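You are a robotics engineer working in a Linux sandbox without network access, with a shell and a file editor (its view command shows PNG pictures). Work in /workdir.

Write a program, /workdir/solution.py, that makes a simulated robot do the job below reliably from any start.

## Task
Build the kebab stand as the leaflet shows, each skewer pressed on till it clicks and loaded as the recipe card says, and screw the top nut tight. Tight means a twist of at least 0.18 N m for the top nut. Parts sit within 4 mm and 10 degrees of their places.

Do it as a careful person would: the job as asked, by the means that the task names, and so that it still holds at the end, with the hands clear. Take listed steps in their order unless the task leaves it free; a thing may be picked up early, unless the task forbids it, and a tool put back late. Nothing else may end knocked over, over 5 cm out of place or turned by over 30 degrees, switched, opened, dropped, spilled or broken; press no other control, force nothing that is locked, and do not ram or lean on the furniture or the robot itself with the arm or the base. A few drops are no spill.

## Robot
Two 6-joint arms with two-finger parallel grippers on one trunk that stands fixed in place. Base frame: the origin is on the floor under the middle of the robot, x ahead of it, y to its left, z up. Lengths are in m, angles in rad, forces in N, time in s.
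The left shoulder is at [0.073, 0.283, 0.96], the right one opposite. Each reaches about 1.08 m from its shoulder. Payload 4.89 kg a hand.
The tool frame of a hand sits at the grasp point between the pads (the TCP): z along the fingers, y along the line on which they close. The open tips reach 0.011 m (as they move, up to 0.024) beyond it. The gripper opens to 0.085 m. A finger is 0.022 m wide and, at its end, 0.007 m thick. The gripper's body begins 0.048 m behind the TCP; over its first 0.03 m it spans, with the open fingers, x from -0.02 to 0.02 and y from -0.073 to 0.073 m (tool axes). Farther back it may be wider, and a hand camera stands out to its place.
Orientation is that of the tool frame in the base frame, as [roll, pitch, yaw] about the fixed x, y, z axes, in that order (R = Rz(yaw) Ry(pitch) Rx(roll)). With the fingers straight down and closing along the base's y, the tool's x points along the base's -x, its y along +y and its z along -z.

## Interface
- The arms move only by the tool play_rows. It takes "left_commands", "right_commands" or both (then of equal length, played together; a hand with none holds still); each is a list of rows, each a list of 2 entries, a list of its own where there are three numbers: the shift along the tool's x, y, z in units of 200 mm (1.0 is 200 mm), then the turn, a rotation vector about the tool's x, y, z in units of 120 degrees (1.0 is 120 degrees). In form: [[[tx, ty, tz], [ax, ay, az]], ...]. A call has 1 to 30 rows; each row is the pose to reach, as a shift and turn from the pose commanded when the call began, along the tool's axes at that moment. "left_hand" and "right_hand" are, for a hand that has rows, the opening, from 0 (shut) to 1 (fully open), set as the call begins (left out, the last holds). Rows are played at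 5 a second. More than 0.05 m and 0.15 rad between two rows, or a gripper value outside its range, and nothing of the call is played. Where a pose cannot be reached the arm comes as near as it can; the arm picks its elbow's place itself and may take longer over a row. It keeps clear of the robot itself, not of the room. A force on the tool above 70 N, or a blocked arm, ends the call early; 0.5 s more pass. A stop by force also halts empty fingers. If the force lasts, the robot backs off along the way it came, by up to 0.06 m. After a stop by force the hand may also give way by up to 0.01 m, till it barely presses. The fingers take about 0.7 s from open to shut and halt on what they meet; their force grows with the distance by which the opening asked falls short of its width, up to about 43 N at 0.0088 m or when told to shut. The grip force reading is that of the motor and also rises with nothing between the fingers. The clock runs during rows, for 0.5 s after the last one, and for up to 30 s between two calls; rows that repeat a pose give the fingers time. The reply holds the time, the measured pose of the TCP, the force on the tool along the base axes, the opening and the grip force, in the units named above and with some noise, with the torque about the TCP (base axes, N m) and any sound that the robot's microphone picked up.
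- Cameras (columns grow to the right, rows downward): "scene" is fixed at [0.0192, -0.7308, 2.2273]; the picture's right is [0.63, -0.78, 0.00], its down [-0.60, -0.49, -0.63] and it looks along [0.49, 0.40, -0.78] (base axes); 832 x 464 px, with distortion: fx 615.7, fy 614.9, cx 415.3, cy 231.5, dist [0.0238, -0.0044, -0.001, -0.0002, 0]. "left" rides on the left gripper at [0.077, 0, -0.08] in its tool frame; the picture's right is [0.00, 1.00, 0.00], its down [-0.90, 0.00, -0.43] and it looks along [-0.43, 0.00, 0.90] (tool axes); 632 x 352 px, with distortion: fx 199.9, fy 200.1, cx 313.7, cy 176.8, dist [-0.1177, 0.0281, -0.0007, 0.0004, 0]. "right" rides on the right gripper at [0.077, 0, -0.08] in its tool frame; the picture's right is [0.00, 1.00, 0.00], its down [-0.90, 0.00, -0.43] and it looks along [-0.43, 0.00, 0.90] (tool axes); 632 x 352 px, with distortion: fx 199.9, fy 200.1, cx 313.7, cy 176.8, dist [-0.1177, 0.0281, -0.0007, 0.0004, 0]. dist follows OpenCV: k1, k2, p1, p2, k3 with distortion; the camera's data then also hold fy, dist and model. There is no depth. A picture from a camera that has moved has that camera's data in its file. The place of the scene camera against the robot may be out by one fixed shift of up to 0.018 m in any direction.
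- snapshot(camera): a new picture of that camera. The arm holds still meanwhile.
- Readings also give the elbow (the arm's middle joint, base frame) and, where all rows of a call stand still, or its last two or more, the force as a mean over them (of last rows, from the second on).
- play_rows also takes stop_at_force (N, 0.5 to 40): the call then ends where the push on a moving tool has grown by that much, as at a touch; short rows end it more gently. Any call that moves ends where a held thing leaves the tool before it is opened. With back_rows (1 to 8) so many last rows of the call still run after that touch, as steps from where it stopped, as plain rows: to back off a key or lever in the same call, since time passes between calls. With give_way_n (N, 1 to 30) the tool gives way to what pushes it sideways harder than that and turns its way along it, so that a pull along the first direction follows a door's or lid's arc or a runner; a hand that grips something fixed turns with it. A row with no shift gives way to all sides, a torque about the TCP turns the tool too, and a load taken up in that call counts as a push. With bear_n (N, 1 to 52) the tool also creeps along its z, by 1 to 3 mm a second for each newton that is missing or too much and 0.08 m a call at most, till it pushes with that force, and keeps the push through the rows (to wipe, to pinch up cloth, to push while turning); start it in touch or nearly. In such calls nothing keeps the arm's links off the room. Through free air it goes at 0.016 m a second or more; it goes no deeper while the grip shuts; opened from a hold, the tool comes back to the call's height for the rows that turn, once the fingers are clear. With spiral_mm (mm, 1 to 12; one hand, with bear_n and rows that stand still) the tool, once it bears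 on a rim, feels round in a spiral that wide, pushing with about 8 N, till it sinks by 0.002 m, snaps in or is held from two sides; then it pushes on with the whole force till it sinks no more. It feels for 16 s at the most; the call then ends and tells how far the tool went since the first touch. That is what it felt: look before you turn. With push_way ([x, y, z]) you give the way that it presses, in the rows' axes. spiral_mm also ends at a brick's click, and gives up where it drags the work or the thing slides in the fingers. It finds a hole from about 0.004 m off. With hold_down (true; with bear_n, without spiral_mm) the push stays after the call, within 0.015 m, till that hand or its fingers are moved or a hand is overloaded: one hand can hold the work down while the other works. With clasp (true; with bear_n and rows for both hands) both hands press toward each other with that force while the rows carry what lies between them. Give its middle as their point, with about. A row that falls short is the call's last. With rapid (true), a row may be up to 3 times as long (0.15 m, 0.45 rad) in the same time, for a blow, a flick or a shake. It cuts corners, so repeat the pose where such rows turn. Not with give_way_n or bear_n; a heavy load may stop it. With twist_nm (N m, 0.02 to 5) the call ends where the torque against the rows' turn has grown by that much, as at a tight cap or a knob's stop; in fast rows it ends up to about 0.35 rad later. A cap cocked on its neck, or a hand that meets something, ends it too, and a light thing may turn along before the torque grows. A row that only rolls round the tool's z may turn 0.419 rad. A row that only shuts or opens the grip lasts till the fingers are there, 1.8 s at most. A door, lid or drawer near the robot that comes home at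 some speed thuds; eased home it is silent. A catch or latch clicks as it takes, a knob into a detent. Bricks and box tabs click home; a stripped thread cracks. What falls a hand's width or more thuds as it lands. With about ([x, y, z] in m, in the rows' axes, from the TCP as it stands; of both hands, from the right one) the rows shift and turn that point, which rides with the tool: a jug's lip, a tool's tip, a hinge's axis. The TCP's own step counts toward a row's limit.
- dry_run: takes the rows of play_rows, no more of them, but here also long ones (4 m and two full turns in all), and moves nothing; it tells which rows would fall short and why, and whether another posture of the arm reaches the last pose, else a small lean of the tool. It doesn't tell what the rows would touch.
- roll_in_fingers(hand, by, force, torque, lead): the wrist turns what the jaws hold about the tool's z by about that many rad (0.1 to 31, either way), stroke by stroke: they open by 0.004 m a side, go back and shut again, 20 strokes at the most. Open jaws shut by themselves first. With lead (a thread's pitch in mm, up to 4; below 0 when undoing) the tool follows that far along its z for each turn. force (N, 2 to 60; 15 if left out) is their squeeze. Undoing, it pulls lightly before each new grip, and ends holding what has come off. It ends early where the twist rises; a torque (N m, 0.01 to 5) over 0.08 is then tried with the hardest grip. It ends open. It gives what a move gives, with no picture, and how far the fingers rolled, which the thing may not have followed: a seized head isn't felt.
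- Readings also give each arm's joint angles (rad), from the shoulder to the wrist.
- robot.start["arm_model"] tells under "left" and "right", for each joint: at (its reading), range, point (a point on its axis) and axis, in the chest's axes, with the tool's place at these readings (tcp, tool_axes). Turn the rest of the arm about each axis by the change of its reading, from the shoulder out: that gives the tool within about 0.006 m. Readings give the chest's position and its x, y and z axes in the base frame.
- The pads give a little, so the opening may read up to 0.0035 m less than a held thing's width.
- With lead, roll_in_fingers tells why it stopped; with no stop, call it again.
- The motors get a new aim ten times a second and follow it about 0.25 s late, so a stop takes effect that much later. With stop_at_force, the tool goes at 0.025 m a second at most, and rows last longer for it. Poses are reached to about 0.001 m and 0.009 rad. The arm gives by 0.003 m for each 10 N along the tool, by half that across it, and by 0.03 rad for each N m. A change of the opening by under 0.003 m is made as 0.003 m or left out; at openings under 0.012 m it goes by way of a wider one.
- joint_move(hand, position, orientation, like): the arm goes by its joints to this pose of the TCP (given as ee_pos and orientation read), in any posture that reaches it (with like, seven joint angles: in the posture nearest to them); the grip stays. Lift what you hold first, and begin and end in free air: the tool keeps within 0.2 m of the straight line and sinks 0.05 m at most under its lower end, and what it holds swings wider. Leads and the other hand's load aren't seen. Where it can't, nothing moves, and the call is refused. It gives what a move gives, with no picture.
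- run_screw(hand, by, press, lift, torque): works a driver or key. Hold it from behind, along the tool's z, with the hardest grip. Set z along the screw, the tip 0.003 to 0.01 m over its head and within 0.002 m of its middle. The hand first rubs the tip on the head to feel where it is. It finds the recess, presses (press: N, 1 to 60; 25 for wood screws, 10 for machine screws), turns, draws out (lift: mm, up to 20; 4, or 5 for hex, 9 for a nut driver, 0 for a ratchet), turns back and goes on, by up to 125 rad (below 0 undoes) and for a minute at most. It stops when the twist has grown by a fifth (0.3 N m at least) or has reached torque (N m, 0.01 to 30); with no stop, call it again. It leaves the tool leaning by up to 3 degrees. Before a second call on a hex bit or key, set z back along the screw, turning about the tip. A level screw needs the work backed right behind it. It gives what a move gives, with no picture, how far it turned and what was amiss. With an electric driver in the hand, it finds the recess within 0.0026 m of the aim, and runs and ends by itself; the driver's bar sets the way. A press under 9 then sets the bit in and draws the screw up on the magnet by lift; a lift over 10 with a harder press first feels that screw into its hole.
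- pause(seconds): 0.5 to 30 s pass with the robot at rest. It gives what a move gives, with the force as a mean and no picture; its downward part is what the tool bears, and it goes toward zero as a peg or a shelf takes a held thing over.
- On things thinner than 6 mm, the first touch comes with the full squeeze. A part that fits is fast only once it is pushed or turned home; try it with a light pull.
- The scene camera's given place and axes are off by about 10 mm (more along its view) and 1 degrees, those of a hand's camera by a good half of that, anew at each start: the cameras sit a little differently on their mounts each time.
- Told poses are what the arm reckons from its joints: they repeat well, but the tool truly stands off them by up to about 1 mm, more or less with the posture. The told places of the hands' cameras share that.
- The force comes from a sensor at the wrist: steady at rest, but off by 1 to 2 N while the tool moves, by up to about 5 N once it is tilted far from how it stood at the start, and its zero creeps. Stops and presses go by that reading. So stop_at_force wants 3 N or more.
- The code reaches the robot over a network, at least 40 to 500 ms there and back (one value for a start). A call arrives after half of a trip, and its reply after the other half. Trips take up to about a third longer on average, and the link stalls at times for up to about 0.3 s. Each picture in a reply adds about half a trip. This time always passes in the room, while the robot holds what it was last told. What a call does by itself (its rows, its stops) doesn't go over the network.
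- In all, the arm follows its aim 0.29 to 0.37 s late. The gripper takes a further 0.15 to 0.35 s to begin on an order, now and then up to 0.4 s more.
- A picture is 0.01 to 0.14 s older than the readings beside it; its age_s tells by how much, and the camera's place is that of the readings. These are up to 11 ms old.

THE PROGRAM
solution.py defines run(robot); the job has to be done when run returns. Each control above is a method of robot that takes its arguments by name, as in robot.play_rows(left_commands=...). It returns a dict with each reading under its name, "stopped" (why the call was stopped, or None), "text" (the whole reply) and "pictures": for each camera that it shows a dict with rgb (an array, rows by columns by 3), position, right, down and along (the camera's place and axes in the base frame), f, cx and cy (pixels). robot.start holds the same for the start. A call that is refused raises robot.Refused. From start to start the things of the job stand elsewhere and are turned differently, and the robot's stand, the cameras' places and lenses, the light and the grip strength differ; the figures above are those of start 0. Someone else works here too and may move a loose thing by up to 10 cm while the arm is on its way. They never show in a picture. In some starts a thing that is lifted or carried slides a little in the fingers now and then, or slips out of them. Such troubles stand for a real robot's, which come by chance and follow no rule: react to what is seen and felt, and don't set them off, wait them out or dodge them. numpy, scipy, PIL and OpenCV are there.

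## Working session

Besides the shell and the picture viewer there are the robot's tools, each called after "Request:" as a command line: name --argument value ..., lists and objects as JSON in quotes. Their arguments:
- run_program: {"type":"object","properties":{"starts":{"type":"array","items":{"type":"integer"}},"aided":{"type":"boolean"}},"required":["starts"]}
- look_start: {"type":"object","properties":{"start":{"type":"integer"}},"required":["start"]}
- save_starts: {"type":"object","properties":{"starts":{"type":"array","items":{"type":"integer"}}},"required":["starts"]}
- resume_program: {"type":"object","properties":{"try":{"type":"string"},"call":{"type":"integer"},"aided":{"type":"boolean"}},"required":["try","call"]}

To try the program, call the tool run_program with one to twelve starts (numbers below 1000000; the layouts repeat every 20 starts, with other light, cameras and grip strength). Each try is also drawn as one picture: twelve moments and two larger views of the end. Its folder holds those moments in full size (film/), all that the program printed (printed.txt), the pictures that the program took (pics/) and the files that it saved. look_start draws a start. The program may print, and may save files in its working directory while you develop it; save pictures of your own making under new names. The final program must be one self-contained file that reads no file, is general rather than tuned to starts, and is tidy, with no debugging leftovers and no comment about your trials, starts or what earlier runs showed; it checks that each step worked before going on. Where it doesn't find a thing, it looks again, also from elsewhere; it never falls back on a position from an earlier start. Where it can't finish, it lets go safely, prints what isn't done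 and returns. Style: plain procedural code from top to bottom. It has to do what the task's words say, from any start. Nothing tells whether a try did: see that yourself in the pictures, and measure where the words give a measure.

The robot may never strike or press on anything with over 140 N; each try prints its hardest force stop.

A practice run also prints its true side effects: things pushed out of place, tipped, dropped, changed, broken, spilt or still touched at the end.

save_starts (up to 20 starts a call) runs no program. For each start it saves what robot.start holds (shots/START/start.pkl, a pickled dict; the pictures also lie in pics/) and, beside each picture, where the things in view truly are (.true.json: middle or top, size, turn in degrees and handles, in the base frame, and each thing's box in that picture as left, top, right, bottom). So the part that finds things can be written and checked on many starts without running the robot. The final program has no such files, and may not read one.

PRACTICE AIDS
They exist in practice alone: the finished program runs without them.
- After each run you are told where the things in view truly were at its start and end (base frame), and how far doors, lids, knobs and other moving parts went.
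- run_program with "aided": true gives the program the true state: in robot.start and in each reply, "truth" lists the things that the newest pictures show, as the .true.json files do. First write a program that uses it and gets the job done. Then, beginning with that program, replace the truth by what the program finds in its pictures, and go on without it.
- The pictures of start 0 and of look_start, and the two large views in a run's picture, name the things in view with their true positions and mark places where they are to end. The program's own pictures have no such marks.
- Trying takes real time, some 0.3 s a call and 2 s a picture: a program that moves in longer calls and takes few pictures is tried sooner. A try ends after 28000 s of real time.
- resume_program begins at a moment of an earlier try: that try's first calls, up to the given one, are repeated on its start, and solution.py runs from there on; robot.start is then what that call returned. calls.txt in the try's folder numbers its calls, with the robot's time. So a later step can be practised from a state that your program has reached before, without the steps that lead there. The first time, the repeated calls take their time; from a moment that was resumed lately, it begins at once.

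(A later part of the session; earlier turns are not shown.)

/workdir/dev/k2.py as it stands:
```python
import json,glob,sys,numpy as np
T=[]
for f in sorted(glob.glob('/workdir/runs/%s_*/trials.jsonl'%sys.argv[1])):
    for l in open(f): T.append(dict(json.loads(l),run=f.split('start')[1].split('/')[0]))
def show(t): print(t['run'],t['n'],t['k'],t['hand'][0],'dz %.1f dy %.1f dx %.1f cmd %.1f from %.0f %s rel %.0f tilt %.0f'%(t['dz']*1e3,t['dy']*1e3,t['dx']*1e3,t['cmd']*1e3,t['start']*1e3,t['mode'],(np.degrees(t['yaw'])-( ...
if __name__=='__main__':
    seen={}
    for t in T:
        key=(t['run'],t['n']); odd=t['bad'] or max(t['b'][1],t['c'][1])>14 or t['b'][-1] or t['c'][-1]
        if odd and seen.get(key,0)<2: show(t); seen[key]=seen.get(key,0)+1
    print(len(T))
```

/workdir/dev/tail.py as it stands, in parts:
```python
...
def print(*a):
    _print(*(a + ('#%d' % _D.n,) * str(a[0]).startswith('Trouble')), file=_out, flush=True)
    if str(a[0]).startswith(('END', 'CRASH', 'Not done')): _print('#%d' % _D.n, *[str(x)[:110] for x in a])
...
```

```bash
cd /workdir && cat src/f_steps.py
```

```text
# ---------------------------------------------------------------- taking and putting down

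def held_pose(hand):
    return job.tool[hand] @ job.grasp


def carrying_pose(place, height, yaw, tilt):
    """The hand pose that brings the underside of the held thing to this place and height."""
    pose = np.array([0, 0, 0, yaw, tilt], float)
    pose[:3] = np.append(place, height) - (tool_frames(pose) @ job.grasp)[:3, 3]
    return pose


def bring_to(hand, place, height):
    """Shift the hand till the underside of the held thing is at this place and height."""
    for _ in range(3):
        miss = np.append(place, height) - held_pose(hand)[:3, 3]
        if np.linalg.norm(miss * [1, 1, 0.3]) < 0.0004:
            break
        shift(hand, miss)


def note_slide(hand, depth):
    """Note that the held thing hangs this much lower in the fingers."""
    job.grasp = np.linalg.inv(job.tool[hand]) @ frame(-depth * UP) @ held_pose(hand)


def close_on(hand, kind):
    set_opening(hand, GRIP[kind][3])
    wait(hand)
    if not grips(hand, kind):
        raise Trouble(f"the fingers have not got the {kind}")


def grip(thing, hand, planned, hover=HOVER):
    """Look at a thing from close over it, and shut the fingers on it."""
    kind, turns = thing.kind, TURNS.get(thing.kind, (0.0,))
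    travel(hand, planned + [0, 0, hover, 0, 0])
    set_opening(hand, GRIP[kind][2] + PLAY)
    pose, share = measure(kind, thing.pose, [look(hand)], 0.008, turns, obstacles(thing))
    if share < 0.4:
        thing.placed = False
        raise Trouble(f"the {kind} is no longer where it was")
    aim = planned + [*(pose - thing.pose)[:3, 3], wrap(yaw_of(pose) - yaw_of(thing.pose)), 0]
    move(hand, aim + [0, 0, hover - 0.005, 0, 0])
    if lower(hand, job.pose[hand][2] - aim[2], 0.004):
        raise Trouble(f"the fingers met something on their way to the {kind}")
    if np.linalg.norm(aim[:3] - job.pose[hand][:3]) > 0.0008:
        shift(hand, aim[:3] - job.pose[hand][:3])
    close_on(hand, kind)
    thing.pose = measure(kind, pose, [look(hand)], 0.004, turns, obstacles(thing))[0]
    job.grasp = np.linalg.inv(job.tool[hand]) @ thing.pose


def take(thing, plan):
    """Grip a thing and lift it."""
    hand = plan.hand
    grip(thing, hand, plan.grip)
    job.held, thing.plan = thing, plan
    job.way_back = SimpleNamespace(hand=hand, yaw=job.pose[hand][3], tilt=plan.tilt,
                                   goal=SimpleNamespace(place=thing.pose[:2, 3], seat=thing.pose[2, 3]))
    shift(hand, (0.04 if thing.kind == "skewer" else HOVER) * UP)
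    if thing.kind == "skewer":
        slides = np.outer(np.arange(-0.003, 0.043, 0.001), -UP)
        seen = search_pose(outline("skewer"), held_pose(hand), [look(hand)], obstacles(), slides)
        slide = held_pose(hand)[2, 3] - seen[2, 3]
        if slide > 0.009:
            lower(hand, 0.046 - slide, 0.0015, force=3)
            let_go(hand, thing.pose)
            raise Trouble("the skewer has slid down in the fingers")


def let_go(hand, pose):
    """Open the fingers a little, and note where the held thing comes to rest."""
    thing, job.held = job.held, None
    thing.pose = pose
    set_opening(hand, GRIP[thing.kind][2] + PLAY)


def put_down(plan):
    """Set the held thing on a free spot."""
    hand, goal = plan.hand, plan.goal
    travel(hand, carrying_pose(goal.place, goal.seat + 0.04, plan.yaw, plan.tilt))
    bring_to(hand, goal.place, goal.seat + 0.04)
    if not lower(hand, 0.026, 0.004):
        lower(hand, 0.022, 0.0015, force=3)
    pose, height = held_pose(hand), SIZE[job.held.kind][1]
    let_go(hand, frame([*apply(pose, [0, 0, height / 2])[:2], goal.seat], yaw_of(pose)))
    rise_to(hand, max(job.pose[hand][2], goal.seat + height) + HOVER)


def fetch(kind, peg=None):
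    """Take a thing of this kind in a grip in which it can go on the stand, if need be by way of a free spot."""
    for _ in range(4):
        if not loose(kind):
            raise Trouble(f"no {kind} is to be seen")
        plan, thing = plan_step(loose(kind), stand_goal(kind, peg))
        take(thing, plan)
        if plan.goal.on_stand:
            return thing
        put_down(plan)
    raise Trouble(f"no grip brings the {kind} to the stand")


def clear_behind_stand():
    """Bring out the pieces that the loaded skewers would keep the hands from."""
    pegs = [stand_goal("skewer", peg).place for peg in range(3)]
    loaded = np.concatenate([row_of_balls((*place, TABLE), (*place, COLLAR_TOP), 0.024) for place in pegs])
    for thing in [thing for kind in FOODS for thing in loose(kind)]:
        balls = np.concatenate([obstacles(thing), loaded])
        if any(np.sum(pick_options(hand, thing, tilt, balls)[1] < 1.5) > 1 for tilt in TILTS for hand in SIDE):
            continue
        plan = next(filter(None, (plan_carry(thing, spot) for spot in free_spots(thing)[:10])), None)
        if plan:
            take(thing, plan)
            put_down(plan)


# ---------------------------------------------------------------- standing fallen things up

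def turn_up(thing):
    """Take a fallen thing, turn it upright or half way there, and set it on a free spot."""
    plan = plan_righting(thing)
    hand = plan.hand
    set_opening(hand, GRIP[thing.kind][2] + PLAY)
    travel(hand, plan.grip + [0, 0, HOVER, 0, 0])
    if lower(hand, job.pose[hand][2] - plan.grip[2], 0.002, force=3):
        shift(hand, 0.001 * UP)
    if job.pose[hand][2] > plan.grip[2] + 0.006:
        raise Trouble(f"the fingers met something on their way to the fallen {thing.kind}")
    close_on(hand, thing.kind)
    job.held, job.way_back, job.grasp = thing, plan, np.linalg.inv(job.tool[hand]) @ thing.pose
    shift(hand, HOVER * UP)
    put_down(plan)


def stand_up(thing, views):
    """Add views of a thing from all round to these, and turn it till it is seen to stand as it should."""
    for _ in range(4):
        near = look_round(thing)
        if not seen_standing(thing, near):
            area = np.repeat(middle_of(thing)[:2], 2) + [-0.1, 0.1, -0.1, 0.1]
            thing.pose = find_fallen(thing, area, near + views)
        if seen_standing(thing, near):
            return
        turn_up(thing)
        views = []
    raise Trouble(f"the {thing.kind} does not stay upright")


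def recover(views):
    """See in the views of a survey that all things are there; find those that have fallen, and stand them up."""
    if lacking("holder"):
        raise Trouble("the holder is not to be seen")
    for kind in ("skewer", *FOODS, "cup", "nut"):
        for thing in loose(kind):
            if kind in FOODS and not seen_standing(thing, views) or kind == "nut" and kind in job.dropped:
                job.things = [other for other in job.things if other is not thing]
        while lacking(kind):
            thing = new_thing(kind, None)
            thing.pose = find_fallen(thing, WORK_AREA, views)
            job.things.append(thing)
            stand_up(thing, views)
        job.dropped.discard(kind)


# ---------------------------------------------------------------- putting things on the stand

FEELERS = np.concatenate([[(0, 0, 0), (0.005, 0, 0), (0, 0, 0)],        # the second one surely meets the rim
                          0.0015 * heading(np.radians([0, 180, 90, 270])),
                          0.0026 * heading(np.radians([45, 225, 135, 315]))])[:, :2]


def check_stand(view):
    """Measure the stand anew in this view; its turn only if the view shows its handle."""
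    blockers = [balls_of(thing.kind, held_pose(view.hand) if thing is job.held else thing.pose)
                for thing in job.things if thing is not job.stand]
    blockers = np.concatenate(blockers)
    handle_shown = len(visible_edges(outline("stand")[-32:], job.stand.pose, view, blockers)[0]) > 20
    turns = TURNS["stand"] if handle_shown else (0.0,)
    pose, share = measure("stand", job.stand.pose, [view], 0.006, turns, blockers)
    if share < 0.4 or not handle_shown and np.linalg.norm((pose - job.stand.pose)[:2, 3]) > 0.003:
        raise Trouble("the stand is no longer where it was")
    move_stand(pose)


def bring_over_rod(thing):
    """Carry the held thing to its rod or peg, and tell its goal as measured from there."""
    plan, hand = thing.plan, thing.plan.hand
    travel(hand, carrying_pose(plan.goal.place, plan.goal.hover, plan.yaw, plan.tilt))
    check_stand(look(hand))
    goal = stand_goal(thing.kind, plan.goal.peg)
    if thing.kind == "holder":
        turn = wrap(goal.yaw - yaw_of(held_pose(hand)), 2 * np.pi / 3)
        move(hand, carrying_pose(goal.place, goal.hover, job.pose[hand][3] + turn, plan.tilt))
    return goal


def feel_for_hole(thing, goal):
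    """Lower the held thing on to its rod or peg, feeling round for the hole. Tells whether it came to rest."""
    hand, rim, height = thing.plan.hand, goal.entry, goal.hover
    for offset in FEELERS:
        bring_to(hand, goal.place + offset, height)
        touched = lower(hand, height - rim + 0.014, 0.0015)
        height = held_pose(hand)[2, 3]
        if height < rim - (0.003 if thing.kind == "nut" else 0.006):
            note_slide(hand, rim - goal.entry)
            return touched
        rim, height = max(rim, height), height + 0.014
        shift(hand, 0.014 * UP)
    raise Trouble(f"the {thing.kind} does not go on")


def thread(thing):
    """Bring the held thing on to its rod or peg, and note it as placed. Tells whether it will go no lower."""
    goal, job.clicked = bring_over_rod(thing), False
    try:
        touched = feel_for_hole(thing, goal)
    except Trouble:
        if job.held:
            raise
        touched = True          # it fell right over its rod; whether it has found its place is checked afterwards
    job.held, thing.placed, thing.peg = None, True, goal.peg
    thing.pose = frame([*goal.place, goal.seat], yaw_of(held_pose(thing.plan.hand)))
    return touched


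def leave_on_stand(thing):
    """Open the fingers, and rise over the thing and its rod."""
    set_opening(thing.plan.hand, GRIP[thing.kind][2] + PLAY)
    rise_to(thing.plan.hand, max(thing.plan.goal.entry, thing.pose[2, 3] + SIZE[thing.kind][1]) + 0.036)


def fit_skewer(peg):
    if not stack(peg):
        skewer = fetch("skewer", peg)
        thread(skewer)
        leave_on_stand(skewer)
    press_home(stack(peg)[0])


def press_home(skewer):
    """Press on the skewer's point with the end of a finger till it clicks."""
    hand, pose = skewer.plan.hand, np.array([0, 0, 0, skewer.plan.yaw, skewer.plan.tilt])
    point, finger_end = apply(skewer.pose, [0, 0, SIZE["skewer"][1] + 0.008]), [0, 0.0035, finger_reach(0.0)]
    pose[:3] = point - apply(tool_frames(pose), finger_end)
    set_opening(hand, 0.0)
    travel(hand, pose)
    shift(hand, point - apply(job.tool[hand], finger_end))
    if not lower(hand, 0.016, 0.0015) or apply(job.tool[hand], finger_end)[2] < point[2] - 0.011:
        skewer.placed = False
        raise Trouble("the skewer does not stand on its peg")
    for force in (15, 25, 35, 45, 52):
        if not job.clicked:
            play(hand, np.array([job.tool[hand]] * 6), bear_n=force, push_way=downward(hand))
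    rise_to(hand, job.pose[hand][2] + 0.02)
    if not job.clicked:
        raise Trouble("the skewer has not clicked")
    set_opening(hand, 0.04)


def fit_food(kind, peg, layer):
    if len(stack(peg)) <= layer:
        piece = fetch(kind, peg)
        if not thread(piece):
            lower(piece.plan.hand, held_pose(piece.plan.hand)[2, 3] - piece.plan.release, 0.005)
        leave_on_stand(piece)
        make_sure_of(piece)


def fit_on_post(kind):
    """Slide the holder or the cup down the post till it is felt to sit."""
    if len(stack(None)) <= POST_PARTS.index(kind):
        part = fetch(kind)
        hand, seat = part.plan.hand, part.plan.goal.seat
        thread(part)
        for _ in range(4):
            if held_pose(hand)[2, 3] > seat + 0.012 and grips(hand, kind):
                lower(hand, held_pose(hand)[2, 3] - seat - 0.008, 0.003, force=8)
        felt = grips(hand, kind) and lower(hand, 0.016, 0.0015) and grips(hand, kind)
        if felt and held_pose(hand)[2, 3] > seat + 0.012:
            job.held, part.placed = part, False
            raise Trouble(f"the {kind} does not go all the way down")
        leave_on_stand(part)
        if not felt:
            make_sure_of(part)


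def make_sure_of(thing):
    """See that a thing has come to rest in its place on the stand, if need be from all round."""
    if not shows(look(thing.plan.hand), thing.kind, thing.pose, obstacles(thing)):
        thing.placed = False
        views = steep_views(survey(), thing.pose[:3, 3])
        if not any(shows(view, thing.kind, thing.pose, obstacles()) for view in views):
            raise Trouble(f"the {thing.kind} is not in its place")
        thing.placed = True
        job.things.append(thing)


def turned_poses(pose, axis, angles):
    """A hand pose turned about the upright line through this point."""
    poses = np.tile(pose, (len(angles), 1))
    poses[:, :3] = axis + Rotation.from_rotvec(np.outer(angles, UP)).apply(pose[:3] - axis)
    poses[:, 3] += angles
    return poses


def turn_about_nut(hand, angle, row, pitch=0.0, **options):
    """Turn the hand about the nut's axis, in rows of about this angle. Tells whether a twist has stopped it."""
    angles = np.linspace(0, angle, min(2 + int(abs(angle) / row), 30))[1:]
    helix = np.array([frame(share * pitch / (2 * np.pi) * UP, share) for share in np.append(angles, angle)])
    return play(hand, held_pose(hand) @ helix @ np.linalg.inv(job.grasp), **options)


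def screw_tight(nut):
    """Run the gripped nut down its thread stroke by stroke, then press down on it and pull it tight."""
    hand, width, step = nut.plan.hand, GRIP["nut"][2], STROKE / 4
    home = job.pose[hand][3]
    poses = turned_poses(job.pose[hand], held_pose(hand)[:3, 3], step * np.arange(-9, 10))
    free = clearance(hand, poses, width + PLAY, obstacles(nut)) > 0.002
    first = home - step * max(np.argmin(np.append(free[8::-1], False)), 4)
    last = min(home + step * np.argmin(np.append(free[10:], False)), first + 10 * step)
    snug, turned = False, 0.0
    while turned < 20 * np.pi:
        start, pressing = job.pose[hand][3], snug
        if pressing:
            press = dict(bear_n=12, push_way=downward(hand))
            play(hand, np.array([job.tool[hand]] * 6), **press)
            if turn_about_nut(hand, max(first - start, -0.45), 0.016, twist_nm=0.28, **press):
                return
        snug = not pressing and turn_about_nut(hand, first - start, 0.1, THREAD_PITCH, twist_nm=0.1)
        stroke = job.pose[hand][3] - start
        turned -= stroke
        nut.pose = nut.pose @ frame(stroke * THREAD_PITCH / (2 * np.pi) * UP, stroke)
        set_opening(hand, width + PLAY)
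        turn_about_nut(hand, STROKE * ((last - job.pose[hand][3] + 0.1) // STROKE), 0.12)
        if pressing:
            bring_to(hand, nut.pose[:2, 3], nut.pose[2, 3])
        close_on(hand, "nut")
    raise Trouble("the nut turns without getting tight")


def fit_nut():
    nut = stack(None)[-1]
    if nut.kind == "nut":
        yaw = nut.plan.yaw + wrap(yaw_of(nut.pose) + STROKE / 2 - nut.plan.yaw, STROKE)
        grip(nut, nut.plan.hand, grip_poses("nut", [nut.pose[:3, 3]], [yaw], nut.plan.tilt)[0, 0], hover=0.03)
    else:
        nut = fetch("nut")
        thread(nut)
        nut.pose = held_pose(nut.plan.hand)
        close_on(nut.plan.hand, "nut")
    screw_tight(nut)
    leave_on_stand(nut)


# ---------------------------------------------------------------- the job

def back_off():
    """Lift the hand clear; what it still holds goes back to where it came from."""
    hand = job.hand
    if job.held:
        if np.linalg.norm((held_pose(hand) - job.stand.pose)[:2, 3]) < SIZE["stand"][0]:
            rise_to(hand, job.pose[hand][2] + stand_goal(job.held.kind).hover - held_pose(hand)[2, 3])
        put_down(job.way_back)
    elif job.pose[hand][2] < 0.96:
        set_opening(hand, min(job.width[hand] + PLAY, 0.085))
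        rise_to(hand, 0.96)


def persist(step, *arguments):
    """Do a step; after a trouble, back off, look over the table again and try once more."""
    for attempt in range(ATTEMPTS):
        try:
            if attempt:
                back_off()
                if step is not survey:
                    recover(survey())
            return step(*arguments)
        except Trouble as trouble:
            print(f"Trouble: {trouble}.")
            last_trouble = trouble
    raise last_trouble


def prepare(robot):
    chest = np.array(robot.start["chest position"])
    job.robot, job.hand, job.held, job.clicked = robot, "left", None, False
    job.shoulder = {hand: chest + robot.start["arm_model"][hand]["point"][0] for hand in SIDE}
    job.tool, job.pose, job.width = {}, {}, {}
    job.mount, job.casts = {hand: np.zeros(6) for hand in SIDE}, {hand: [] for hand in SIDE}
    job.calibrated, job.surveys, job.card_looks = set(), 0, 0
    job.recipe, job.first_views, job.dropped = [], None, set()
    job.board, job.signs = frame([0, 0, TABLE]), ground_grid(CELL, TABLE)[-1]
    job.stand, job.things = new_thing("stand", frame([0, 0, TABLE])), []
    job.stand.placed = True
    note(robot.start)


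def withdraw():
    """Let go of whatever is still held, and take the hand out of the way."""
    for _ in range(3):
        try:
            back_off()
            return travel(job.hand, PARKED[job.hand])
        except Trouble as trouble:
            print(f"Trouble: {trouble}.")


def run(robot):
    prepare(robot)
    try:
        persist(travel, "right", PARKED["right"])
        persist(survey)
        persist(learn_recipe)
        persist(clear_behind_stand)
        for peg in range(3):
            persist(fit_skewer, peg)
        for layer, peg in itertools.product((1, 2, 3, 4), range(3)):
            persist(fit_food, job.recipe[peg][layer - 1], peg, layer)
        persist(fit_on_post, "holder")
        persist(fit_on_post, "cup")
        persist(fit_nut)
    except Trouble as trouble:
        count = sum(thing.placed and thing is not job.stand for thing in job.things)
        print(f"Not done: {trouble}. {count} of the 18 things are on the stand, and the nut is not tight.")
    withdraw()
```

```bash
cd /workdir/dev && python3 k2.py 041; python3 - <<'E'
import sys; sys.argv=['k2','041']
from k2 import *
print(T[0])
E
```

```text
1005 0 1 l dz -0.1 dy -0.6 dx -0.9 cmd 35.5 from 46 rows rel 103 tilt 5 | 36.4,4.2,Fz0.2 36.4,3.9,Fz0.3   [0.04, 0.04, 0.022] 
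1005 0 8 l dz -0.9 dy -1.5 dx -1.7 cmd 35.5 from 46 rise rel 125 tilt 5 | 35.6,0.0,Fz0.1 35.6,0.0,Fz0.0   [0.04, 0.04, 0.022] BAD
1005 1 2 l dz 5.8 dy 0.1 dx 0.0 cmd 35.5 from 54 rise rel 114 tilt 0 | 38.0,16.5,Fz0.4 37.2,6.6,Fz0.2   [0.04, 0.04, 0.022] 
1005 1 4 l dz -0.5 dy -0.1 dx 1.6 cmd 35.5 from 62 rise rel 119 tilt 0 | 44.7,0.1,Fz0.1 35.1,0.0,Fz0.1   [0.04, 0.04, 0.022] BAD
1005 2 0 r dz 0.9 dy -0.3 dx 1.8 cmd 34.0 from 54 rows rel 47 tilt 0 | 42.4,1.6,Fz0.1 43.2,1.4,Fz-0.1   [0.04, 0.04, 0.022] 
1005 2 1 r dz -1.9 dy -0.8 dx -0.7 cmd 37.0 from 54 rows rel 42 tilt 0 | 36.9,0.1,Fz0.0 36.9,0.1,Fz0.0   [0.04, 0.04, 0.022] BAD
1008 0 9 l dz 6.8 dy -1.2 dx -1.8 cmd 35.5 from 46 rise rel 81 tilt 0 | 44.5,2.1,Fz0.1 36.8,2.2,Fz0.5   [0.04, 0.04, 0.022] 
1008 0 25 l dz 5.2 dy 0.9 dx -1.7 cmd 35.5 from 62 rise rel 68 tilt 0 | 35.2,0.0,Fz-0.1 35.5,0.5,Fz-0.1   [0.04, 0.04, 0.022] BAD
1008 1 13 r dz 1.0 dy 1.3 dx -0.6 cmd 37.0 from 62 one rel 167 tilt 0 | 32.0,16.8,Fz0.5 36.8,0.0,Fz0.3   [0.04, 0.04, 0.022] BAD
1008 1 18 r dz 2.7 dy 0.4 dx 0.6 cmd 35.5 from 62 one rel 176 tilt 0 | 35.2,0.6,Fz-0.3 35.2,0.3,Fz0.1   [0.04, 0.04, 0.022] BAD
1008 2 1 l dz 7.0 dy 0.5 dx -0.2 cmd 37.0 from 54 one rel 28 tilt 0 | 36.5,24.3,Fz1.2 46.7,0.5,Fz0.4   [0.04, 0.04, 0.022] BAD
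1008 2 2 l dz -1.6 dy -1.4 dx 1.1 cmd 37.0 from 54 one rel 21 tilt 0 | 36.8,0.1,Fz0.0 36.8,0.1,Fz-0.1   [0.04, 0.04, 0.022] BAD
1017 1 1 l dz 1.3 dy -0.5 dx -1.0 cmd 34.0 from 62 rise rel 84 tilt 0 | 41.2,1.3,Fz0.1 34.0,0.0,Fz0.0   [0.04, 0.04, 0.022] BAD
1017 2 2 l dz 3.7 dy 0.8 dx 1.0 cmd 34.0 from 46 rows rel 11 tilt 5 | 34.4,0.1,Fz-0.3 34.4,0.1,Fz-0.5   [0.04, 0.04, 0.022] BAD
1044 0 16 l dz -1.0 dy -0.4 dx -1.6 cmd 37.0 from 62 one rel 25 tilt 0 | 36.6,0.0,Fz0.0 36.6,0.0,Fz-0.2   [0.04, 0.04, 0.022] BAD
1044 0 17 l dz 2.7 dy 0.2 dx -0.7 cmd 35.5 from 46 rise rel 38 tilt 0 | 35.9,0.1,Fz-0.5 35.9,0.0,Fz-0.1   [0.04, 0.04, 0.022] BAD
1044 1 16 l dz 3.2 dy -0.8 dx 1.2 cmd 37.0 from 46 one rel 75 tilt 0 | 33.7,21.7,Fz1.9 36.3,0.2,Fz0.4   [0.04, 0.04, 0.022] BAD
1044 1 17 l dz -1.4 dy 0.1 dx 1.5 cmd 37.0 from 62 rows rel 81 tilt 0 | 36.6,0.0,Fz0.1 36.6,0.0,Fz0.2   [0.04, 0.04, 0.022] BAD
1045 0 1 r dz 1.7 dy -0.9 dx -0.6 cmd 35.5 from 54 rows rel 21 tilt 0 | 35.8,0.0,Fz0.0 35.8,0.1,Fz0.2   [0.04, 0.04, 0.022] BAD
1045 1 0 l dz 1.6 dy 1.4 dx 0.4 cmd 37.0 from 62 rise rel 103 tilt 5 | 37.8,0.2,Fz0.1 37.8,0.0,Fz0.0   [0.04, 0.04, 0.022] BAD
1045 1 1 l dz 4.7 dy 0.7 dx 0.5 cmd 37.0 from 62 one rel 98 tilt 5 | 36.8,0.1,Fz-0.1 36.8,0.1,Fz0.1   [0.04, 0.04, 0.022] BAD
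1045 2 1 l dz 5.6 dy -1.4 dx 1.4 cmd 37.0 from 54 rows rel 111 tilt 0 | 36.8,0.3,Fz0.0 36.8,0.0,Fz0.2   [0.04, 0.04, 0.022] BAD
1045 2 3 l dz -1.1 dy -1.2 dx -1.9 cmd 35.5 from 46 one rel 112 tilt 0 | 35.8,0.0,Fz0.0 35.8,0.1,Fz0.4   [0.04, 0.04, 0.022] BAD
1050 0 2 l dz 2.1 dy 0.7 dx -0.8 cmd 37.0 from 62 one rel 168 tilt 0 | 33.9,25.1,Fz3.4 38.0,0.0,Fz0.8   [0.04, 0.04, 0.022] BAD
1050 0 4 l dz 5.3 dy 1.0 dx 1.5 cmd 34.0 from 54 rows rel 173 tilt 0 | 34.5,0.3,Fz0.0 33.9,0.0,Fz0.3   [0.04, 0.04, 0.022] BAD
1050 1 23 l dz -1.2 dy 0.5 dx 0.3 cmd 37.0 from 62 rows rel 110 tilt 0 | 37.1,0.1,Fz0.0 37.1,0.1,Fz-0.3   [0.04, 0.04, 0.022] BAD
1050 1 25 l dz 1.1 dy -1.5 dx -1.2 cmd 37.0 from 54 one rel 99 tilt 0 | 37.7,0.0,Fz-0.1 37.7,0.1,Fz0.1   [0.04, 0.04, 0.022] BAD
1050 2 4 l dz 0.9 dy -1.3 dx 0.7 cmd 35.5 from 54 rows rel 11 tilt 0 | 36.8,2.6,Fz0.1 36.8,2.7,Fz0.4   [0.04, 0.04, 0.022] 
1050 2 11 l dz -1.4 dy -1.4 dx -0.8 cmd 37.0 from 46 rows rel 30 tilt 0 | 37.7,0.7,Fz0.3 37.7,0.5,Fz0.1   [0.04, 0.04, 0.022] BAD
14 0 34 l dz -1.2 dy -0.9 dx 1.1 cmd 37.0 from 46 one rel 127 tilt 0 | 37.2,0.0,Fz0.6 37.2,0.1,Fz0.5   [0.04, 0.04, 0.022] BAD
14 0 35 l dz 5.7 dy 1.1 dx 0.2 cmd 35.5 from 62 rise rel 128 tilt 0 | 35.2,0.0,Fz0.5 35.2,0.0,Fz0.4   [0.04, 0.04, 0.022] BAD
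14 1 22 l dz 6.3 dy 0.5 dx 0.7 cmd 37.0 from 54 rows rel 84 tilt 0 | 37.2,0.1,Fz0.0 37.2,0.1,Fz-0.3   [0.04, 0.04, 0.022] BAD
14 1 23 l dz -1.4 dy -1.1 dx 1.5 cmd 34.0 from 46 rise rel 91 tilt 0 | 34.4,1.0,Fz-0.3 34.4,0.4,Fz-0.2   [0.04, 0.04, 0.022] BAD
14 2 33 r dz 2.9 dy -1.4 dx -1.3 cmd 37.0 from 62 rise rel 42 tilt 0 | 38.0,3.4,Fz0.7 38.0,3.1,Fz0.2   [0.04, 0.04, 0.022] 
9 0 0 r dz -0.9 dy -1.0 dx 1.3 cmd 37.0 from 62 one rel 56 tilt 5 | 38.0,4.7,Fz0.8 37.6,3.1,Fz0.6   [0.04, 0.04, 0.022] 
9 0 21 r dz -1.4 dy 0.2 dx -0.3 cmd 35.5 from 46 rows rel 49 tilt 5 | 35.2,0.1,Fz-0.2 35.2,0.1,Fz0.3   [0.04, 0.04, 0.022] BAD
9 1 8 r dz 3.8 dy -0.2 dx 1.0 cmd 37.0 from 54 rise rel 77 tilt 0 | 37.6,0.9,Fz-0.2 37.6,0.3,Fz-0.5   [0.04, 0.04, 0.022] BAD
9 1 12 r dz 2.8 dy 0.1 dx 0.5 cmd 37.0 from 62 rows rel 65 tilt 0 | 37.2,0.1,Fz0.5 37.2,0.0,Fz0.6   [0.04, 0.04, 0.022] BAD
9 2 9 l dz -1.8 dy -1.4 dx -2.0 cmd 35.5 from 54 one rel 50 tilt 0 | 45.2,0.0,Fz-0.7 36.4,0.3,Fz-0.3   [0.04, 0.04, 0.022] BAD
372
{'dz': 0.005805642194864318, 'dy': 0.000502130418575429, 'dx': 0.00024320707237277667, 'turn': -0.15013256109963707, 'cmd': 0.037, 'mode': 'one', 'start': 0.046, 'n': 0, 'k': 0, 'call': 51, 'hand': 'left', 'yaw': -0.15013256109963707, 'tilt': 0.08726646259971647, 'base': 0.748, 'a': [0.0463, 0.1, -1.0, -0.5, 0.6, 0.9341, 0.1542, 0.7801, 116.7, '', ''], 'b': [0.0372, 4.5, -1.0, -0.5, 0.9, 0.9341, 0.1542, 0.7805, 117.8, '', ''], 'c': [0.0372, 5.3, -1.0, -0.4, 1.1, 0.9341, 0.1542, 0.7805, 119.1, '', ''], 't0': {'name': 'tomato chunk', 'centre': [0.935, 0.153, 0.759], 'size': [0.04, 0.04, 0.022], 'yaw': 71.0, 'tilt': 0, 'foot_top_z': [0.748, 0.77]}, 't': {'name': 'tomato chunk', 'centre': [0.935, 0.154, 0.759], 'size': [0.04, 0.04, 0.022], 'yaw': 70.0, 'tilt': 0, 'foot_top_z': [0.748, 0.77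]}, 'bad': False, 'run': '1005'}
```

```bash
cd /workdir/dev && python3 - <<'E'
import sys; sys.argv=['k2','041']
from k2 import *
import collections
G=collections.defaultdict(list)
for t in T: G[t['run'],t['n']].append(t)
for key,ts in G.items():
    ok=[]
    for t in ts:
        if t['c'][1]<0.6 or t['c'][0]>0.041: break
        ok.append(t)
    s=''
    for cmd in (0.034,0.0355,0.037):
        o=[t for t in ok if t['cmd']==cmd]
        if o: s+=' | %.1f: n%d w %.1f±%.1f F %.1f±%.1f'%(cmd*1e3,len(o),np.mean([t['c'][0] for t in o])*1e3,np.std([t['c'][0] for t in o])*1e3,np.mean([t['c'][1] for t in o]),np.std([t['c'][1] for t in o]))
    print(key,ts[0]['hand'][0],len(ok),len(ts),'trip %.2f'%np.median([t['c'][8]-t['b'][8]-1.1 for t in ts]),s)
for t in G['14',2][:45]: print('dz %.1f dy %.1f cmd %.1f from %.0f %s'%(t['dz']*1e3,t['dy']*1e3,t['cmd']*1e3,t['start']*1e3,t['mode']),'dt %.1f'%(t['b'][8]-t['a'][8]),[ (round(r[0]*1e3,1),r[1]) for r in (t['b'],t['c'])])
E
ls /workdir/runs/041_start1045; cat /workdir/runs/041_start1045/calls.txt | tail -12
```

```text
('1005', 0) l 8 9 trip 0.20  | 34.0: n1 w 35.9±0.0 F 8.0±0.0 | 35.5: n4 w 36.7±0.3 F 5.2±0.9 | 37.0: n3 w 37.3±0.3 F 3.8±1.7
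('1005', 1) l 4 5 trip 0.20  | 34.0: n1 w 36.9±0.0 F 11.4±0.0 | 35.5: n2 w 37.2±0.0 F 6.7±0.1 | 37.0: n1 w 38.0±0.0 F 4.2±0.0
('1005', 2) r 0 5 trip 0.30 
('1008', 0) l 25 26 trip 0.30  | 34.0: n7 w 36.1±0.5 F 6.3±1.4 | 35.5: n9 w 37.1±0.5 F 3.7±1.5 | 37.0: n9 w 38.0±0.2 F 2.2±1.0
('1008', 1) r 13 19 trip 0.30  | 34.0: n6 w 36.6±0.1 F 7.7±0.6 | 35.5: n2 w 37.4±0.3 F 4.3±0.6 | 37.0: n5 w 38.0±0.1 F 2.3±0.5
('1008', 2) l 1 6 trip 0.30  | 37.0: n1 w 37.8±0.0 F 2.6±0.0
('1017', 1) l 1 2 trip 0.20  | 37.0: n1 w 37.6±0.0 F 3.8±0.0
('1017', 2) l 2 3 trip 0.30  | 34.0: n1 w 35.6±0.0 F 7.4±0.0 | 37.0: n1 w 38.0±0.0 F 3.0±0.0
('1044', 0) l 16 18 trip 0.20  | 34.0: n6 w 37.0±0.4 F 8.2±0.5 | 35.5: n4 w 37.7±0.0 F 5.1±0.5 | 37.0: n6 w 38.0±0.3 F 2.6±0.5
('1044', 1) l 16 21 trip 0.30  | 34.0: n9 w 37.0±0.4 F 8.2±0.5 | 35.5: n3 w 37.7±0.0 F 6.1±0.9 | 37.0: n4 w 38.4±0.2 F 3.2±0.3
('1044', 2) l 45 45 trip 0.30  | 34.0: n13 w 36.7±0.3 F 8.2±0.8 | 35.5: n14 w 37.6±0.2 F 5.5±0.6 | 37.0: n18 w 38.3±0.2 F 3.1±0.6
('1045', 0) r 1 2 trip 0.20  | 35.5: n1 w 37.8±0.0 F 6.6±0.0
('1045', 1) l 0 3 trip 0.20 
('1045', 2) l 1 4 trip 0.30  | 34.0: n1 w 36.5±0.0 F 10.3±0.0
('1050', 0) l 2 5 trip 0.20  | 35.5: n2 w 37.4±0.3 F 5.8±0.0
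('1050', 1) l 23 29 trip 0.20  | 34.0: n8 w 36.5±0.3 F 8.7±0.8 | 35.5: n6 w 37.1±0.3 F 5.4±1.2 | 37.0: n9 w 37.7±0.2 F 2.8±0.9
('1050', 2) l 11 19 trip 0.20  | 34.0: n5 w 36.3±0.2 F 8.7±1.6 | 35.5: n6 w 37.0±0.3 F 4.1±1.5
('14', 0) l 34 36 trip 0.40  | 34.0: n9 w 36.4±0.2 F 7.1±0.6 | 35.5: n14 w 37.3±0.2 F 4.2±0.6 | 37.0: n11 w 37.8±0.3 F 2.3±0.5
('14', 1) l 22 24 trip 0.40  | 34.0: n6 w 36.8±0.0 F 8.4±0.6 | 35.5: n7 w 37.4±0.3 F 4.7±0.4 | 37.0: n9 w 38.0±0.2 F 2.6±0.7
('14', 2) r 45 45 trip 0.40  | 34.0: n15 w 36.7±0.3 F 7.8±0.7 | 35.5: n14 w 37.5±0.2 F 4.7±0.7 | 37.0: n16 w 38.1±0.2 F 2.8±0.6
('9', 0) r 21 22 trip 0.20  | 34.0: n10 w 36.6±0.3 F 8.0±0.6 | 35.5: n4 w 37.1±0.1 F 4.8±1.1 | 37.0: n7 w 37.8±0.2 F 2.7±0.2
('9', 1) r 8 14 trip 0.20  | 34.0: n7 w 36.1±0.3 F 6.2±0.9 | 37.0: n1 w 37.6±0.0 F 2.3±0.0
('9', 2) l 9 10 trip 0.25  | 34.0: n1 w 36.9±0.0 F 8.2±0.0 | 35.5: n3 w 37.3±0.2 F 5.2±0.4 | 37.0: n5 w 37.8±0.2 F 3.3±0.6
dz 5.7 dy -0.8 cmd 34.0 from 54 rows dt 1.9 [(36.4, 7.1), (36.4, 7.3)]
dz 6.3 dy -1.2 cmd 35.5 from 62 rows dt 1.9 [(37.2, 6.1), (37.2, 5.8)]
dz 6.3 dy -0.2 cmd 35.5 from 54 one dt 1.5 [(37.2, 4.8), (37.6, 5.3)]
dz 4.2 dy 0.2 cmd 35.5 from 46 rise dt 2.1 [(37.6, 4.5), (37.6, 3.6)]
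dz 4.0 dy -0.0 cmd 34.0 from 54 one dt 1.7 [(37.2, 8.5), (37.2, 8.3)]
dz 4.4 dy 0.3 cmd 34.0 from 54 rise dt 2.1 [(37.2, 7.7), (37.2, 7.6)]
dz 2.5 dy 0.9 cmd 37.0 from 54 one dt 1.7 [(38.4, 1.9), (38.4, 2.0)]
dz 0.4 dy 0.0 cmd 35.5 from 46 rise dt 2.1 [(37.6, 3.4), (37.6, 3.3)]
dz 6.6 dy 0.8 cmd 35.5 from 54 rise dt 2.1 [(37.6, 4.5), (37.6, 4.6)]
dz 0.6 dy 1.1 cmd 34.0 from 54 one dt 1.5 [(36.8, 7.4), (36.8, 7.3)]
dz 2.0 dy 0.6 cmd 34.0 from 46 one dt 1.7 [(37.2, 8.0), (37.2, 7.8)]
dz -0.9 dy 0.6 cmd 35.5 from 54 rise dt 2.1 [(37.6, 5.1), (37.6, 5.2)]
dz 3.2 dy 1.3 cmd 35.5 from 54 rise dt 2.4 [(37.6, 5.1), (37.6, 5.1)]
dz 6.2 dy -0.5 cmd 37.0 from 54 rows dt 1.7 [(38.4, 2.5), (38.4, 2.9)]
dz 3.7 dy 1.0 cmd 35.5 from 46 rows dt 1.7 [(37.6, 4.8), (37.6, 4.9)]
dz -1.2 dy 1.0 cmd 37.0 from 54 one dt 1.5 [(38.0, 2.5), (38.0, 2.1)]
dz 5.6 dy 0.4 cmd 35.5 from 54 rows dt 1.7 [(37.2, 4.4), (37.2, 5.0)]
dz 5.2 dy 0.7 cmd 35.5 from 46 rows dt 1.7 [(37.6, 4.7), (37.6, 5.1)]
dz 0.6 dy -0.8 cmd 37.0 from 54 rows dt 1.7 [(38.4, 2.6), (38.4, 3.1)]
dz -0.5 dy -0.9 cmd 37.0 from 54 one dt 1.5 [(38.0, 1.8), (38.0, 2.0)]
dz 6.0 dy -1.4 cmd 34.0 from 54 rise dt 2.3 [(36.8, 6.7), (36.8, 6.4)]
dz 3.6 dy 0.1 cmd 37.0 from 62 one dt 1.6 [(38.0, 3.0), (38.0, 2.3)]
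dz 2.6 dy -0.0 cmd 37.0 from 46 rows dt 1.7 [(38.0, 2.7), (38.0, 3.2)]
dz 2.9 dy -0.3 cmd 35.5 from 46 rows dt 1.7 [(37.6, 4.7), (37.6, 5.0)]
dz 4.3 dy -0.7 cmd 35.5 from 46 rise dt 1.9 [(37.2, 3.6), (37.2, 3.5)]
dz 0.1 dy -0.9 cmd 37.0 from 46 rise dt 2.3 [(38.4, 3.0), (38.4, 3.1)]
dz 3.9 dy -0.3 cmd 37.0 from 62 rows dt 1.7 [(38.0, 3.0), (38.0, 3.5)]
dz 5.4 dy -1.2 cmd 34.0 from 54 rows dt 1.7 [(36.4, 8.0), (36.4, 8.0)]
dz -1.1 dy 1.1 cmd 37.0 from 54 rise dt 2.1 [(38.0, 2.6), (38.0, 1.6)]
dz 6.8 dy -0.9 cmd 34.0 from 62 rows dt 1.9 [(36.4, 8.5), (36.4, 8.0)]
dz 6.1 dy -0.3 cmd 34.0 from 46 rise dt 2.1 [(36.8, 8.6), (36.8, 8.7)]
dz 3.3 dy 1.0 cmd 34.0 from 46 rise dt 2.1 [(36.8, 7.1), (36.8, 7.8)]
dz 0.3 dy 1.0 cmd 35.5 from 54 rise dt 2.2 [(36.8, 4.4), (36.8, 4.7)]
dz 2.9 dy -1.4 cmd 37.0 from 62 rise dt 2.9 [(38.0, 3.4), (38.0, 3.1)]
dz 3.7 dy 0.8 cmd 34.0 from 54 one dt 1.5 [(36.4, 9.1), (36.4, 9.1)]
dz 6.7 dy -0.4 cmd 34.0 from 46 rows dt 1.7 [(36.4, 7.3), (36.4, 6.8)]
dz 3.9 dy -0.9 cmd 37.0 from 62 rise dt 2.3 [(38.0, 3.0), (38.0, 2.8)]
dz 1.3 dy -0.6 cmd 34.0 from 46 rise dt 2.5 [(36.8, 8.7), (36.8, 8.5)]
dz 1.7 dy 1.3 cmd 35.5 from 46 one dt 1.6 [(37.6, 4.8), (37.6, 4.8)]
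dz 5.1 dy -0.1 cmd 34.0 from 62 rise dt 2.3 [(36.4, 6.5), (36.4, 6.8)]
dz 3.9 dy 1.3 cmd 37.0 from 46 one dt 1.5 [(38.0, 2.2), (38.0, 3.0)]
dz 2.0 dy 0.4 cmd 37.0 from 62 rise dt 2.3 [(38.0, 3.4), (38.0, 3.5)]
dz 3.3 dy -1.3 cmd 34.0 from 54 one dt 1.5 [(36.8, 8.4), (36.8, 8.3)]
dz -0.2 dy -1.0 cmd 37.0 from 62 rows dt 1.7 [(38.0, 2.0), (38.0, 2.9)]
dz 3.2 dy 0.7 cmd 37.0 from 62 rise dt 2.1 [(37.6, 2.8), (37.6, 2.9)]
calls.txt
film
film.png
log.txt
pics
printed.txt
solution.py
trials.jsonl
v0005.pk
v0007.pk
v0009.pk
v0011.pk
v0013.pk
v0015.pk
v0017.pk
v0019.pk
v0021.pk
v0023.pk
v0025.pk
v0030.pk
v0032.pk
v0034.pk
v0036.pk
v0038.pk
v0040.pk
v0042.pk
94 199.1 s play_rows
95 200.6 s play_rows
96 202.0 s play_rows
97 203.3 s play_rows
98 203.4 s snapshot
99 205.8 s play_rows
100 208.3 s play_rows
101 209.7 s play_rows
102 211.0 s play_rows
103 211.1 s snapshot
104 212.5 s play_rows
105 216.0 s play_rows
```

```bash
cd /workdir && cat dev/tail.py; python3 - <<'E'
import json
for l in open('/workdir/runs/041_start1045/trials.jsonl'):
    t=json.loads(l); print(t['n'],t['k'],t['call'],t['hand'],t['cmd'],t['a'][:2],t['b'][:2],t['c'][:2],t['t0'])
E
cat runs/041_start1045/calls.txt | sed -n 38,62p
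```

```text
# ======================================================================= DEV ONLY
import pickle as _pk, time as _tm, functools as _ft
np.set_printoptions(suppress=True, precision=4, linewidth=220)
_D = SimpleNamespace(n=0, truth={}, views=0, t0=_tm.time(), last=None, ctx='', lastview=None)
_KIND = {'top': 'nut', 'kebab': 'stand', 'butter': 'cup', 'three-armed': 'holder', 'upright': 'skewer'}
def _kind(t):
    n = t['name'].split()[0]; return _KIND.get(n, n)
class _Proxy:
    def __init__(s, robot): s.robot = robot; s.start = robot.start; s.Refused = robot.Refused
    def __getattr__(s, name):
        def call(**kw):
            import sys; who = sys._getframe(2).f_code.co_name
            _D.n += 1
            r = getattr(s.robot, name)(**kw)
            if name == 'snapshot': _D.last = r
            else:
                h = 'left' if 'left_commands' in kw else 'right'
                ex = {k: (np.round(v, 3) if k != 'push_way' else '') for k, v in kw.items() if not k.endswith('commands')}
                if ex or r['stopped'] or r.get('heard') or who == 'wait' or getattr(_D, 'all', 0):
                    print('  #%d t%.0f %s' % (_D.n, r['clock'], h[0]), ' '.join('%s=%s' % (k.split('_')[-1 if k.endswith('hand') else 0], v) for k, v in ex.items()), np.array(r[h + '_ee_pos']), 'F', r[h + '_wrist_force'], 'Tz', r[h + '_ft_torque'][2], 'w', r[h + '_gripper_width'], r[h + '_gripper_force'],
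                          ('STOP ' + r['stopped'].split(':', 1)[-1][:38]) if r['stopped'] else '', r.get('heard') or '')
            return r
        return call
def _true_base(t):
    k = _kind(t); c = np.array(t['centre']); a = np.radians(t['yaw'])
    if k == 'stand': c -= 0.0295 * heading(a)
    if k == 'holder': c -= 0.013 * heading(a + np.pi / 2); a += np.pi / 2
    return c, a
def _err(kind, pose):
    tr = [t for t in (_D.last or {}).get('truth', []) if _kind(t) == kind]
    if not tr: return 'no truth'
    mid = apply(pose, [0, 0, SIZE[kind][1] / 2]); t = min(tr, key=lambda t: np.linalg.norm(_true_base(t)[0] - mid)); c, a = _true_base(t)
    return 'err %s%s tilt %s' % (((mid - c) * 1000).round(1), ' yaw %.1f' % np.degrees(wrap(yaw_of(pose) - a, 2 * np.pi / 3)) if kind in ('stand', 'holder') else '', t['tilt'])
def _state():
    return {k: v for k, v in vars(job).items() if k not in ('robot', 'reply', 'first_views')}
_look = look
def look(hand):
    import sys
    pic = job.robot.snapshot(camera=hand)["pictures"][hand]
    view = make_view(hand, pic, job.tool[hand], job.width[hand]); _D.views += 1
    ctx = sys._getframe(1).f_code.co_name
    _pk.dump(dict(n=_D.n, ctx=ctx, hand=hand, pic=dict(pic), tool=job.tool[hand], width=job.width[hand], truth=_D.last.get('truth'), job=_state()), open('v%04d.pk' % _D.n, 'wb'))
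    if job.held: print('  #%d held %s in %s:' % (_D.n, job.held.kind, ctx), _err(job.held.kind, held_pose(hand)))
    for t in _D.last.get('truth') or []:
        k = _kind(t); on = np.linalg.norm(_true_base(t)[0][:2] - job.stand.pose[:2, 3]) < 0.1
        if ctx == 'survey' and job.surveys and k != 'stand' and (t['tilt'] > 24 or on and t['foot_top_z'][0] < (0.745 if k == 'skewer' else 0.76) or not on and t['foot_top_z'][0] > 0.752):
            key = (k, tuple(np.round(t['centre'], 2)))
            if key not in _D.truth: _D.truth[key] = 1; print('ODD #%d' % _D.n, k, t['centre'], 'tilt', t['tilt'], 'yaw', t['yaw'], t['foot_top_z'], 'pan' * int(on))
    return view
_measure = measure
def measure(kind, pose, views, *a, **k):
    p, q = _measure(kind, pose, views, *a, **k)
    if len(views) == 1 and _D.ctx != 'take_stock': print('  #%d measure %s q%.2f moved %s %.1f' % (_D.n, kind, q, ((p - pose)[:3, 3] * 1000).round(1), np.degrees(wrap(yaw_of(p) - yaw_of(pose)))), _err(kind, p))
    return p, q
def _wrap(name, show=lambda *a: ''):
    f = globals()[name]
    def g(*a, **k):
        if name.startswith(('fit_', 'clear_')): _pk.dump(_state(), open('s%04d.pk' % _D.n, 'wb'))
        print('#%d real %.0f %s' % (_D.n, _tm.time() - _D.t0, name.upper()), show(*a)); _D.ctx = name
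        r = f(*a, **k); _D.ctx = ''
        if name == 'take_stock': print('   mount', job.mount, '\n   ', ' '.join('%s%s%s' % (t.kind[:3], t.pose[:2, 3].round(3), '/' * int(lean_of(t.pose) > 0.1)) for t in job.things if not t.placed or t is job.stand))
        return r
    globals()[name] = g
for _n in ('survey', 'take_stock', 'clear_behind_stand', 'screw_tight', 'back_off'): _wrap(_n)
for _n in ('fit_food', 'fit_on_post', 'fit_skewer', 'fit_nut'): _wrap(_n, lambda *a: a)
_wrap('take', lambda t, p: '%s %s %s tilt %.0f yaw %.0f -> %.0f %s rel %.3f cost %.1f' % (t.kind, t.pose[:3, 3].round(3), p.hand, np.degrees(p.tilt), np.degrees(p.grip[3]), np.degrees(p.yaw), 'stand' if p.goal.on_stand else p.goal.place, p.release, p.cost))
_run = run
_out = open('log.txt', 'w'); _print = print
def print(*a):
    _print(*(a + ('#%d' % _D.n,) * str(a[0]).startswith('Trouble')), file=_out, flush=True)
    if str(a[0]).startswith(('END', 'CRASH', 'Not done')): _print('#%d' % _D.n, *[str(x)[:110] for x in a])
def run(robot):
    import traceback
    try: _run(_Proxy(robot))
    except Exception as e: print('CRASH', repr(e)); print(' ' + traceback.format_exc())
    try: verdict = _verdict(robot)
    except Exception as e: verdict = repr(e)
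    print('END real %.0f' % (_tm.time() - _D.t0), verdict)
def _verdict(robot):
    tr = robot.snapshot(camera='scene').get('truth')
    if not tr: return ''
    for t in (_D.last or {}).get('truth', []):
        if not any(u['name'] == t['name'] and np.linalg.norm(np.subtract(u['centre'], t['centre'])) < 0.01 for u in tr): tr.append(t)
    c, a = _true_base([t for t in tr if _kind(t) == 'stand'][0]); want = [('holder', [*c[:2], 0.869]), ('cup', [*c[:2], 0.889])]
    for peg, col in enumerate(job.recipe):
        z = 0.768
        for k in col: want.append((k, [*(c + 0.052 * heading(a + PEG_ANGLES[peg]))[:2], z + SIZE[k][1] / 2])); z += SIZE[k][1]
    bad = []
    for k, p in want:
        d = min([np.linalg.norm(_true_base(t)[0] - p) for t in tr if _kind(t) == k and t['tilt'] < 8] + [1])
        if d > 0.0035: bad.append('%s%.3f' % (k[:3], p[2]))
    return 'ALL IN PLACE' if not bad else 'MISSING ' + ' '.join(bad)
def _restore(robot, path):
    d = _pk.load(open(path, 'rb')); vars(job).update(d.get('job', d)); job.robot = robot; job.clicked = False; note(robot.start)
_find = find_fallen
def find_fallen(thing, area, views):
    t0 = _tm.time()
    try: p = _find(thing, area, views)
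    except Trouble: print('  #%d FIND %s failed score %.2f' % (_D.n, thing.kind, job.score)); raise
    print('  #%d FIND %s views %d score %.2f mid %s lean %.0f az %.0f' % (_D.n, thing.kind, len(views), job.score, apply(p, [0, 0, SIZE[thing.kind][1] / 2]).round(3), np.degrees(lean_of(p)), np.degrees(np.arctan2(p[1, 2], p[0, 2]))), _err(thing.kind, p), '%.0fs' % (_tm.time() - t0))
    return p
_pr = plan_righting
def plan_righting(thing):
    t0 = _tm.time(); p = _pr(thing)
    print('  #%d RIGHTING %s %s yaw %.0f tilt %.0f -> yaw %.0f tilt %.0f at %s seat %.3f cost %.1f %.0fs' % (_D.n, p.hand, p.grip[:3].round(3), *np.degrees([p.grip[3], p.grip[4], p.yaw, p.tilt]), p.goal.place.round(3), p.goal.seat, p.cost, _tm.time() - t0))
    return p
_wrap('recover')
0 0 52 right 0.0355 [0.0461, 0.1] [0.0378, 6.2] [0.0378, 6.6] {'name': 'tomato chunk', 'centre': [0.703, 0.139, 0.759], 'size': [0.04, 0.04, 0.022], 'yaw': -36.0, 'tilt': 0, 'foot_top_z': [0.748, 0.77]}
0 1 57 right 0.0355 [0.0541, 0.0] [0.0358, 0.0] [0.0358, 0.1] {'name': 'tomato chunk', 'centre': [0.703, 0.138, 0.759], 'size': [0.04, 0.04, 0.022], 'yaw': -37.0, 'tilt': 0, 'foot_top_z': [0.748, 0.77]}
1 0 68 left 0.037 [0.0624, 0.0] [0.0378, 0.2] [0.0378, 0.0] {'name': 'tomato chunk', 'centre': [0.935, 0.153, 0.759], 'size': [0.04, 0.04, 0.022], 'yaw': 71.0, 'tilt': 0, 'foot_top_z': [0.748, 0.77]}
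1 1 73 left 0.037 [0.0614, 0.0] [0.0368, 0.1] [0.0368, 0.1] {'name': 'tomato chunk', 'centre': [0.935, 0.155, 0.759], 'size': [0.04, 0.04, 0.022], 'yaw': 72.0, 'tilt': 0, 'foot_top_z': [0.748, 0.77]}
1 2 78 left 0.0355 [0.0454, 0.0] [0.0355, 0.0] [0.0355, 0.1] {'name': 'tomato chunk', 'centre': [0.935, 0.155, 0.759], 'size': [0.04, 0.04, 0.022], 'yaw': 72.0, 'tilt': 0, 'foot_top_z': [0.748, 0.77]}
2 0 88 left 0.034 [0.0454, 0.0] [0.0365, 9.8] [0.0365, 10.3] {'name': 'tomato chunk', 'centre': [0.795, 0.391, 0.759], 'size': [0.04, 0.04, 0.022], 'yaw': 76.0, 'tilt': 0, 'foot_top_z': [0.748, 0.77]}
2 1 93 left 0.037 [0.0538, 0.0] [0.0368, 0.3] [0.0368, 0.0] {'name': 'tomato chunk', 'centre': [0.795, 0.397, 0.758], 'size': [0.04, 0.04, 0.022], 'yaw': 73.0, 'tilt': 29, 'foot_top_z': [0.736, 0.779]}
2 2 98 left 0.037 [0.0461, 0.0] [0.0381, 3.1] [0.0381, 2.9] {'name': 'tomato chunk', 'centre': [0.797, 0.397, 0.758], 'size': [0.04, 0.04, 0.022], 'yaw': 76.0, 'tilt': 31, 'foot_top_z': [0.736, 0.779]}
2 3 103 left 0.0355 [0.0454, 0.0] [0.0358, 0.0] [0.0358, 0.1] {'name': 'tomato chunk', 'centre': [0.798, 0.397, 0.758], 'size': [0.04, 0.04, 0.022], 'yaw': 77.0, 'tilt': 31, 'foot_top_z': [0.736, 0.779]}
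38 81.8 s snapshot
39 85.6 s play_rows
40 85.7 s snapshot
41 89.1 s play_rows
42 89.2 s snapshot
43 107.9 s play_rows
44 112.4 s play_rows
45 118.6 s play_rows
46 120.1 s play_rows
47 120.3 s snapshot
48 122.7 s play_rows
49 124.2 s play_rows
50 125.5 s play_rows
51 126.8 s play_rows
52 126.9 s snapshot
53 129.3 s play_rows
54 131.5 s play_rows
55 132.8 s play_rows
56 134.1 s play_rows
57 134.2 s snapshot
58 135.6 s play_rows
59 139.2 s play_rows
60 145.2 s play_rows
61 150.5 s play_rows
62 152.0 s play_rows
```

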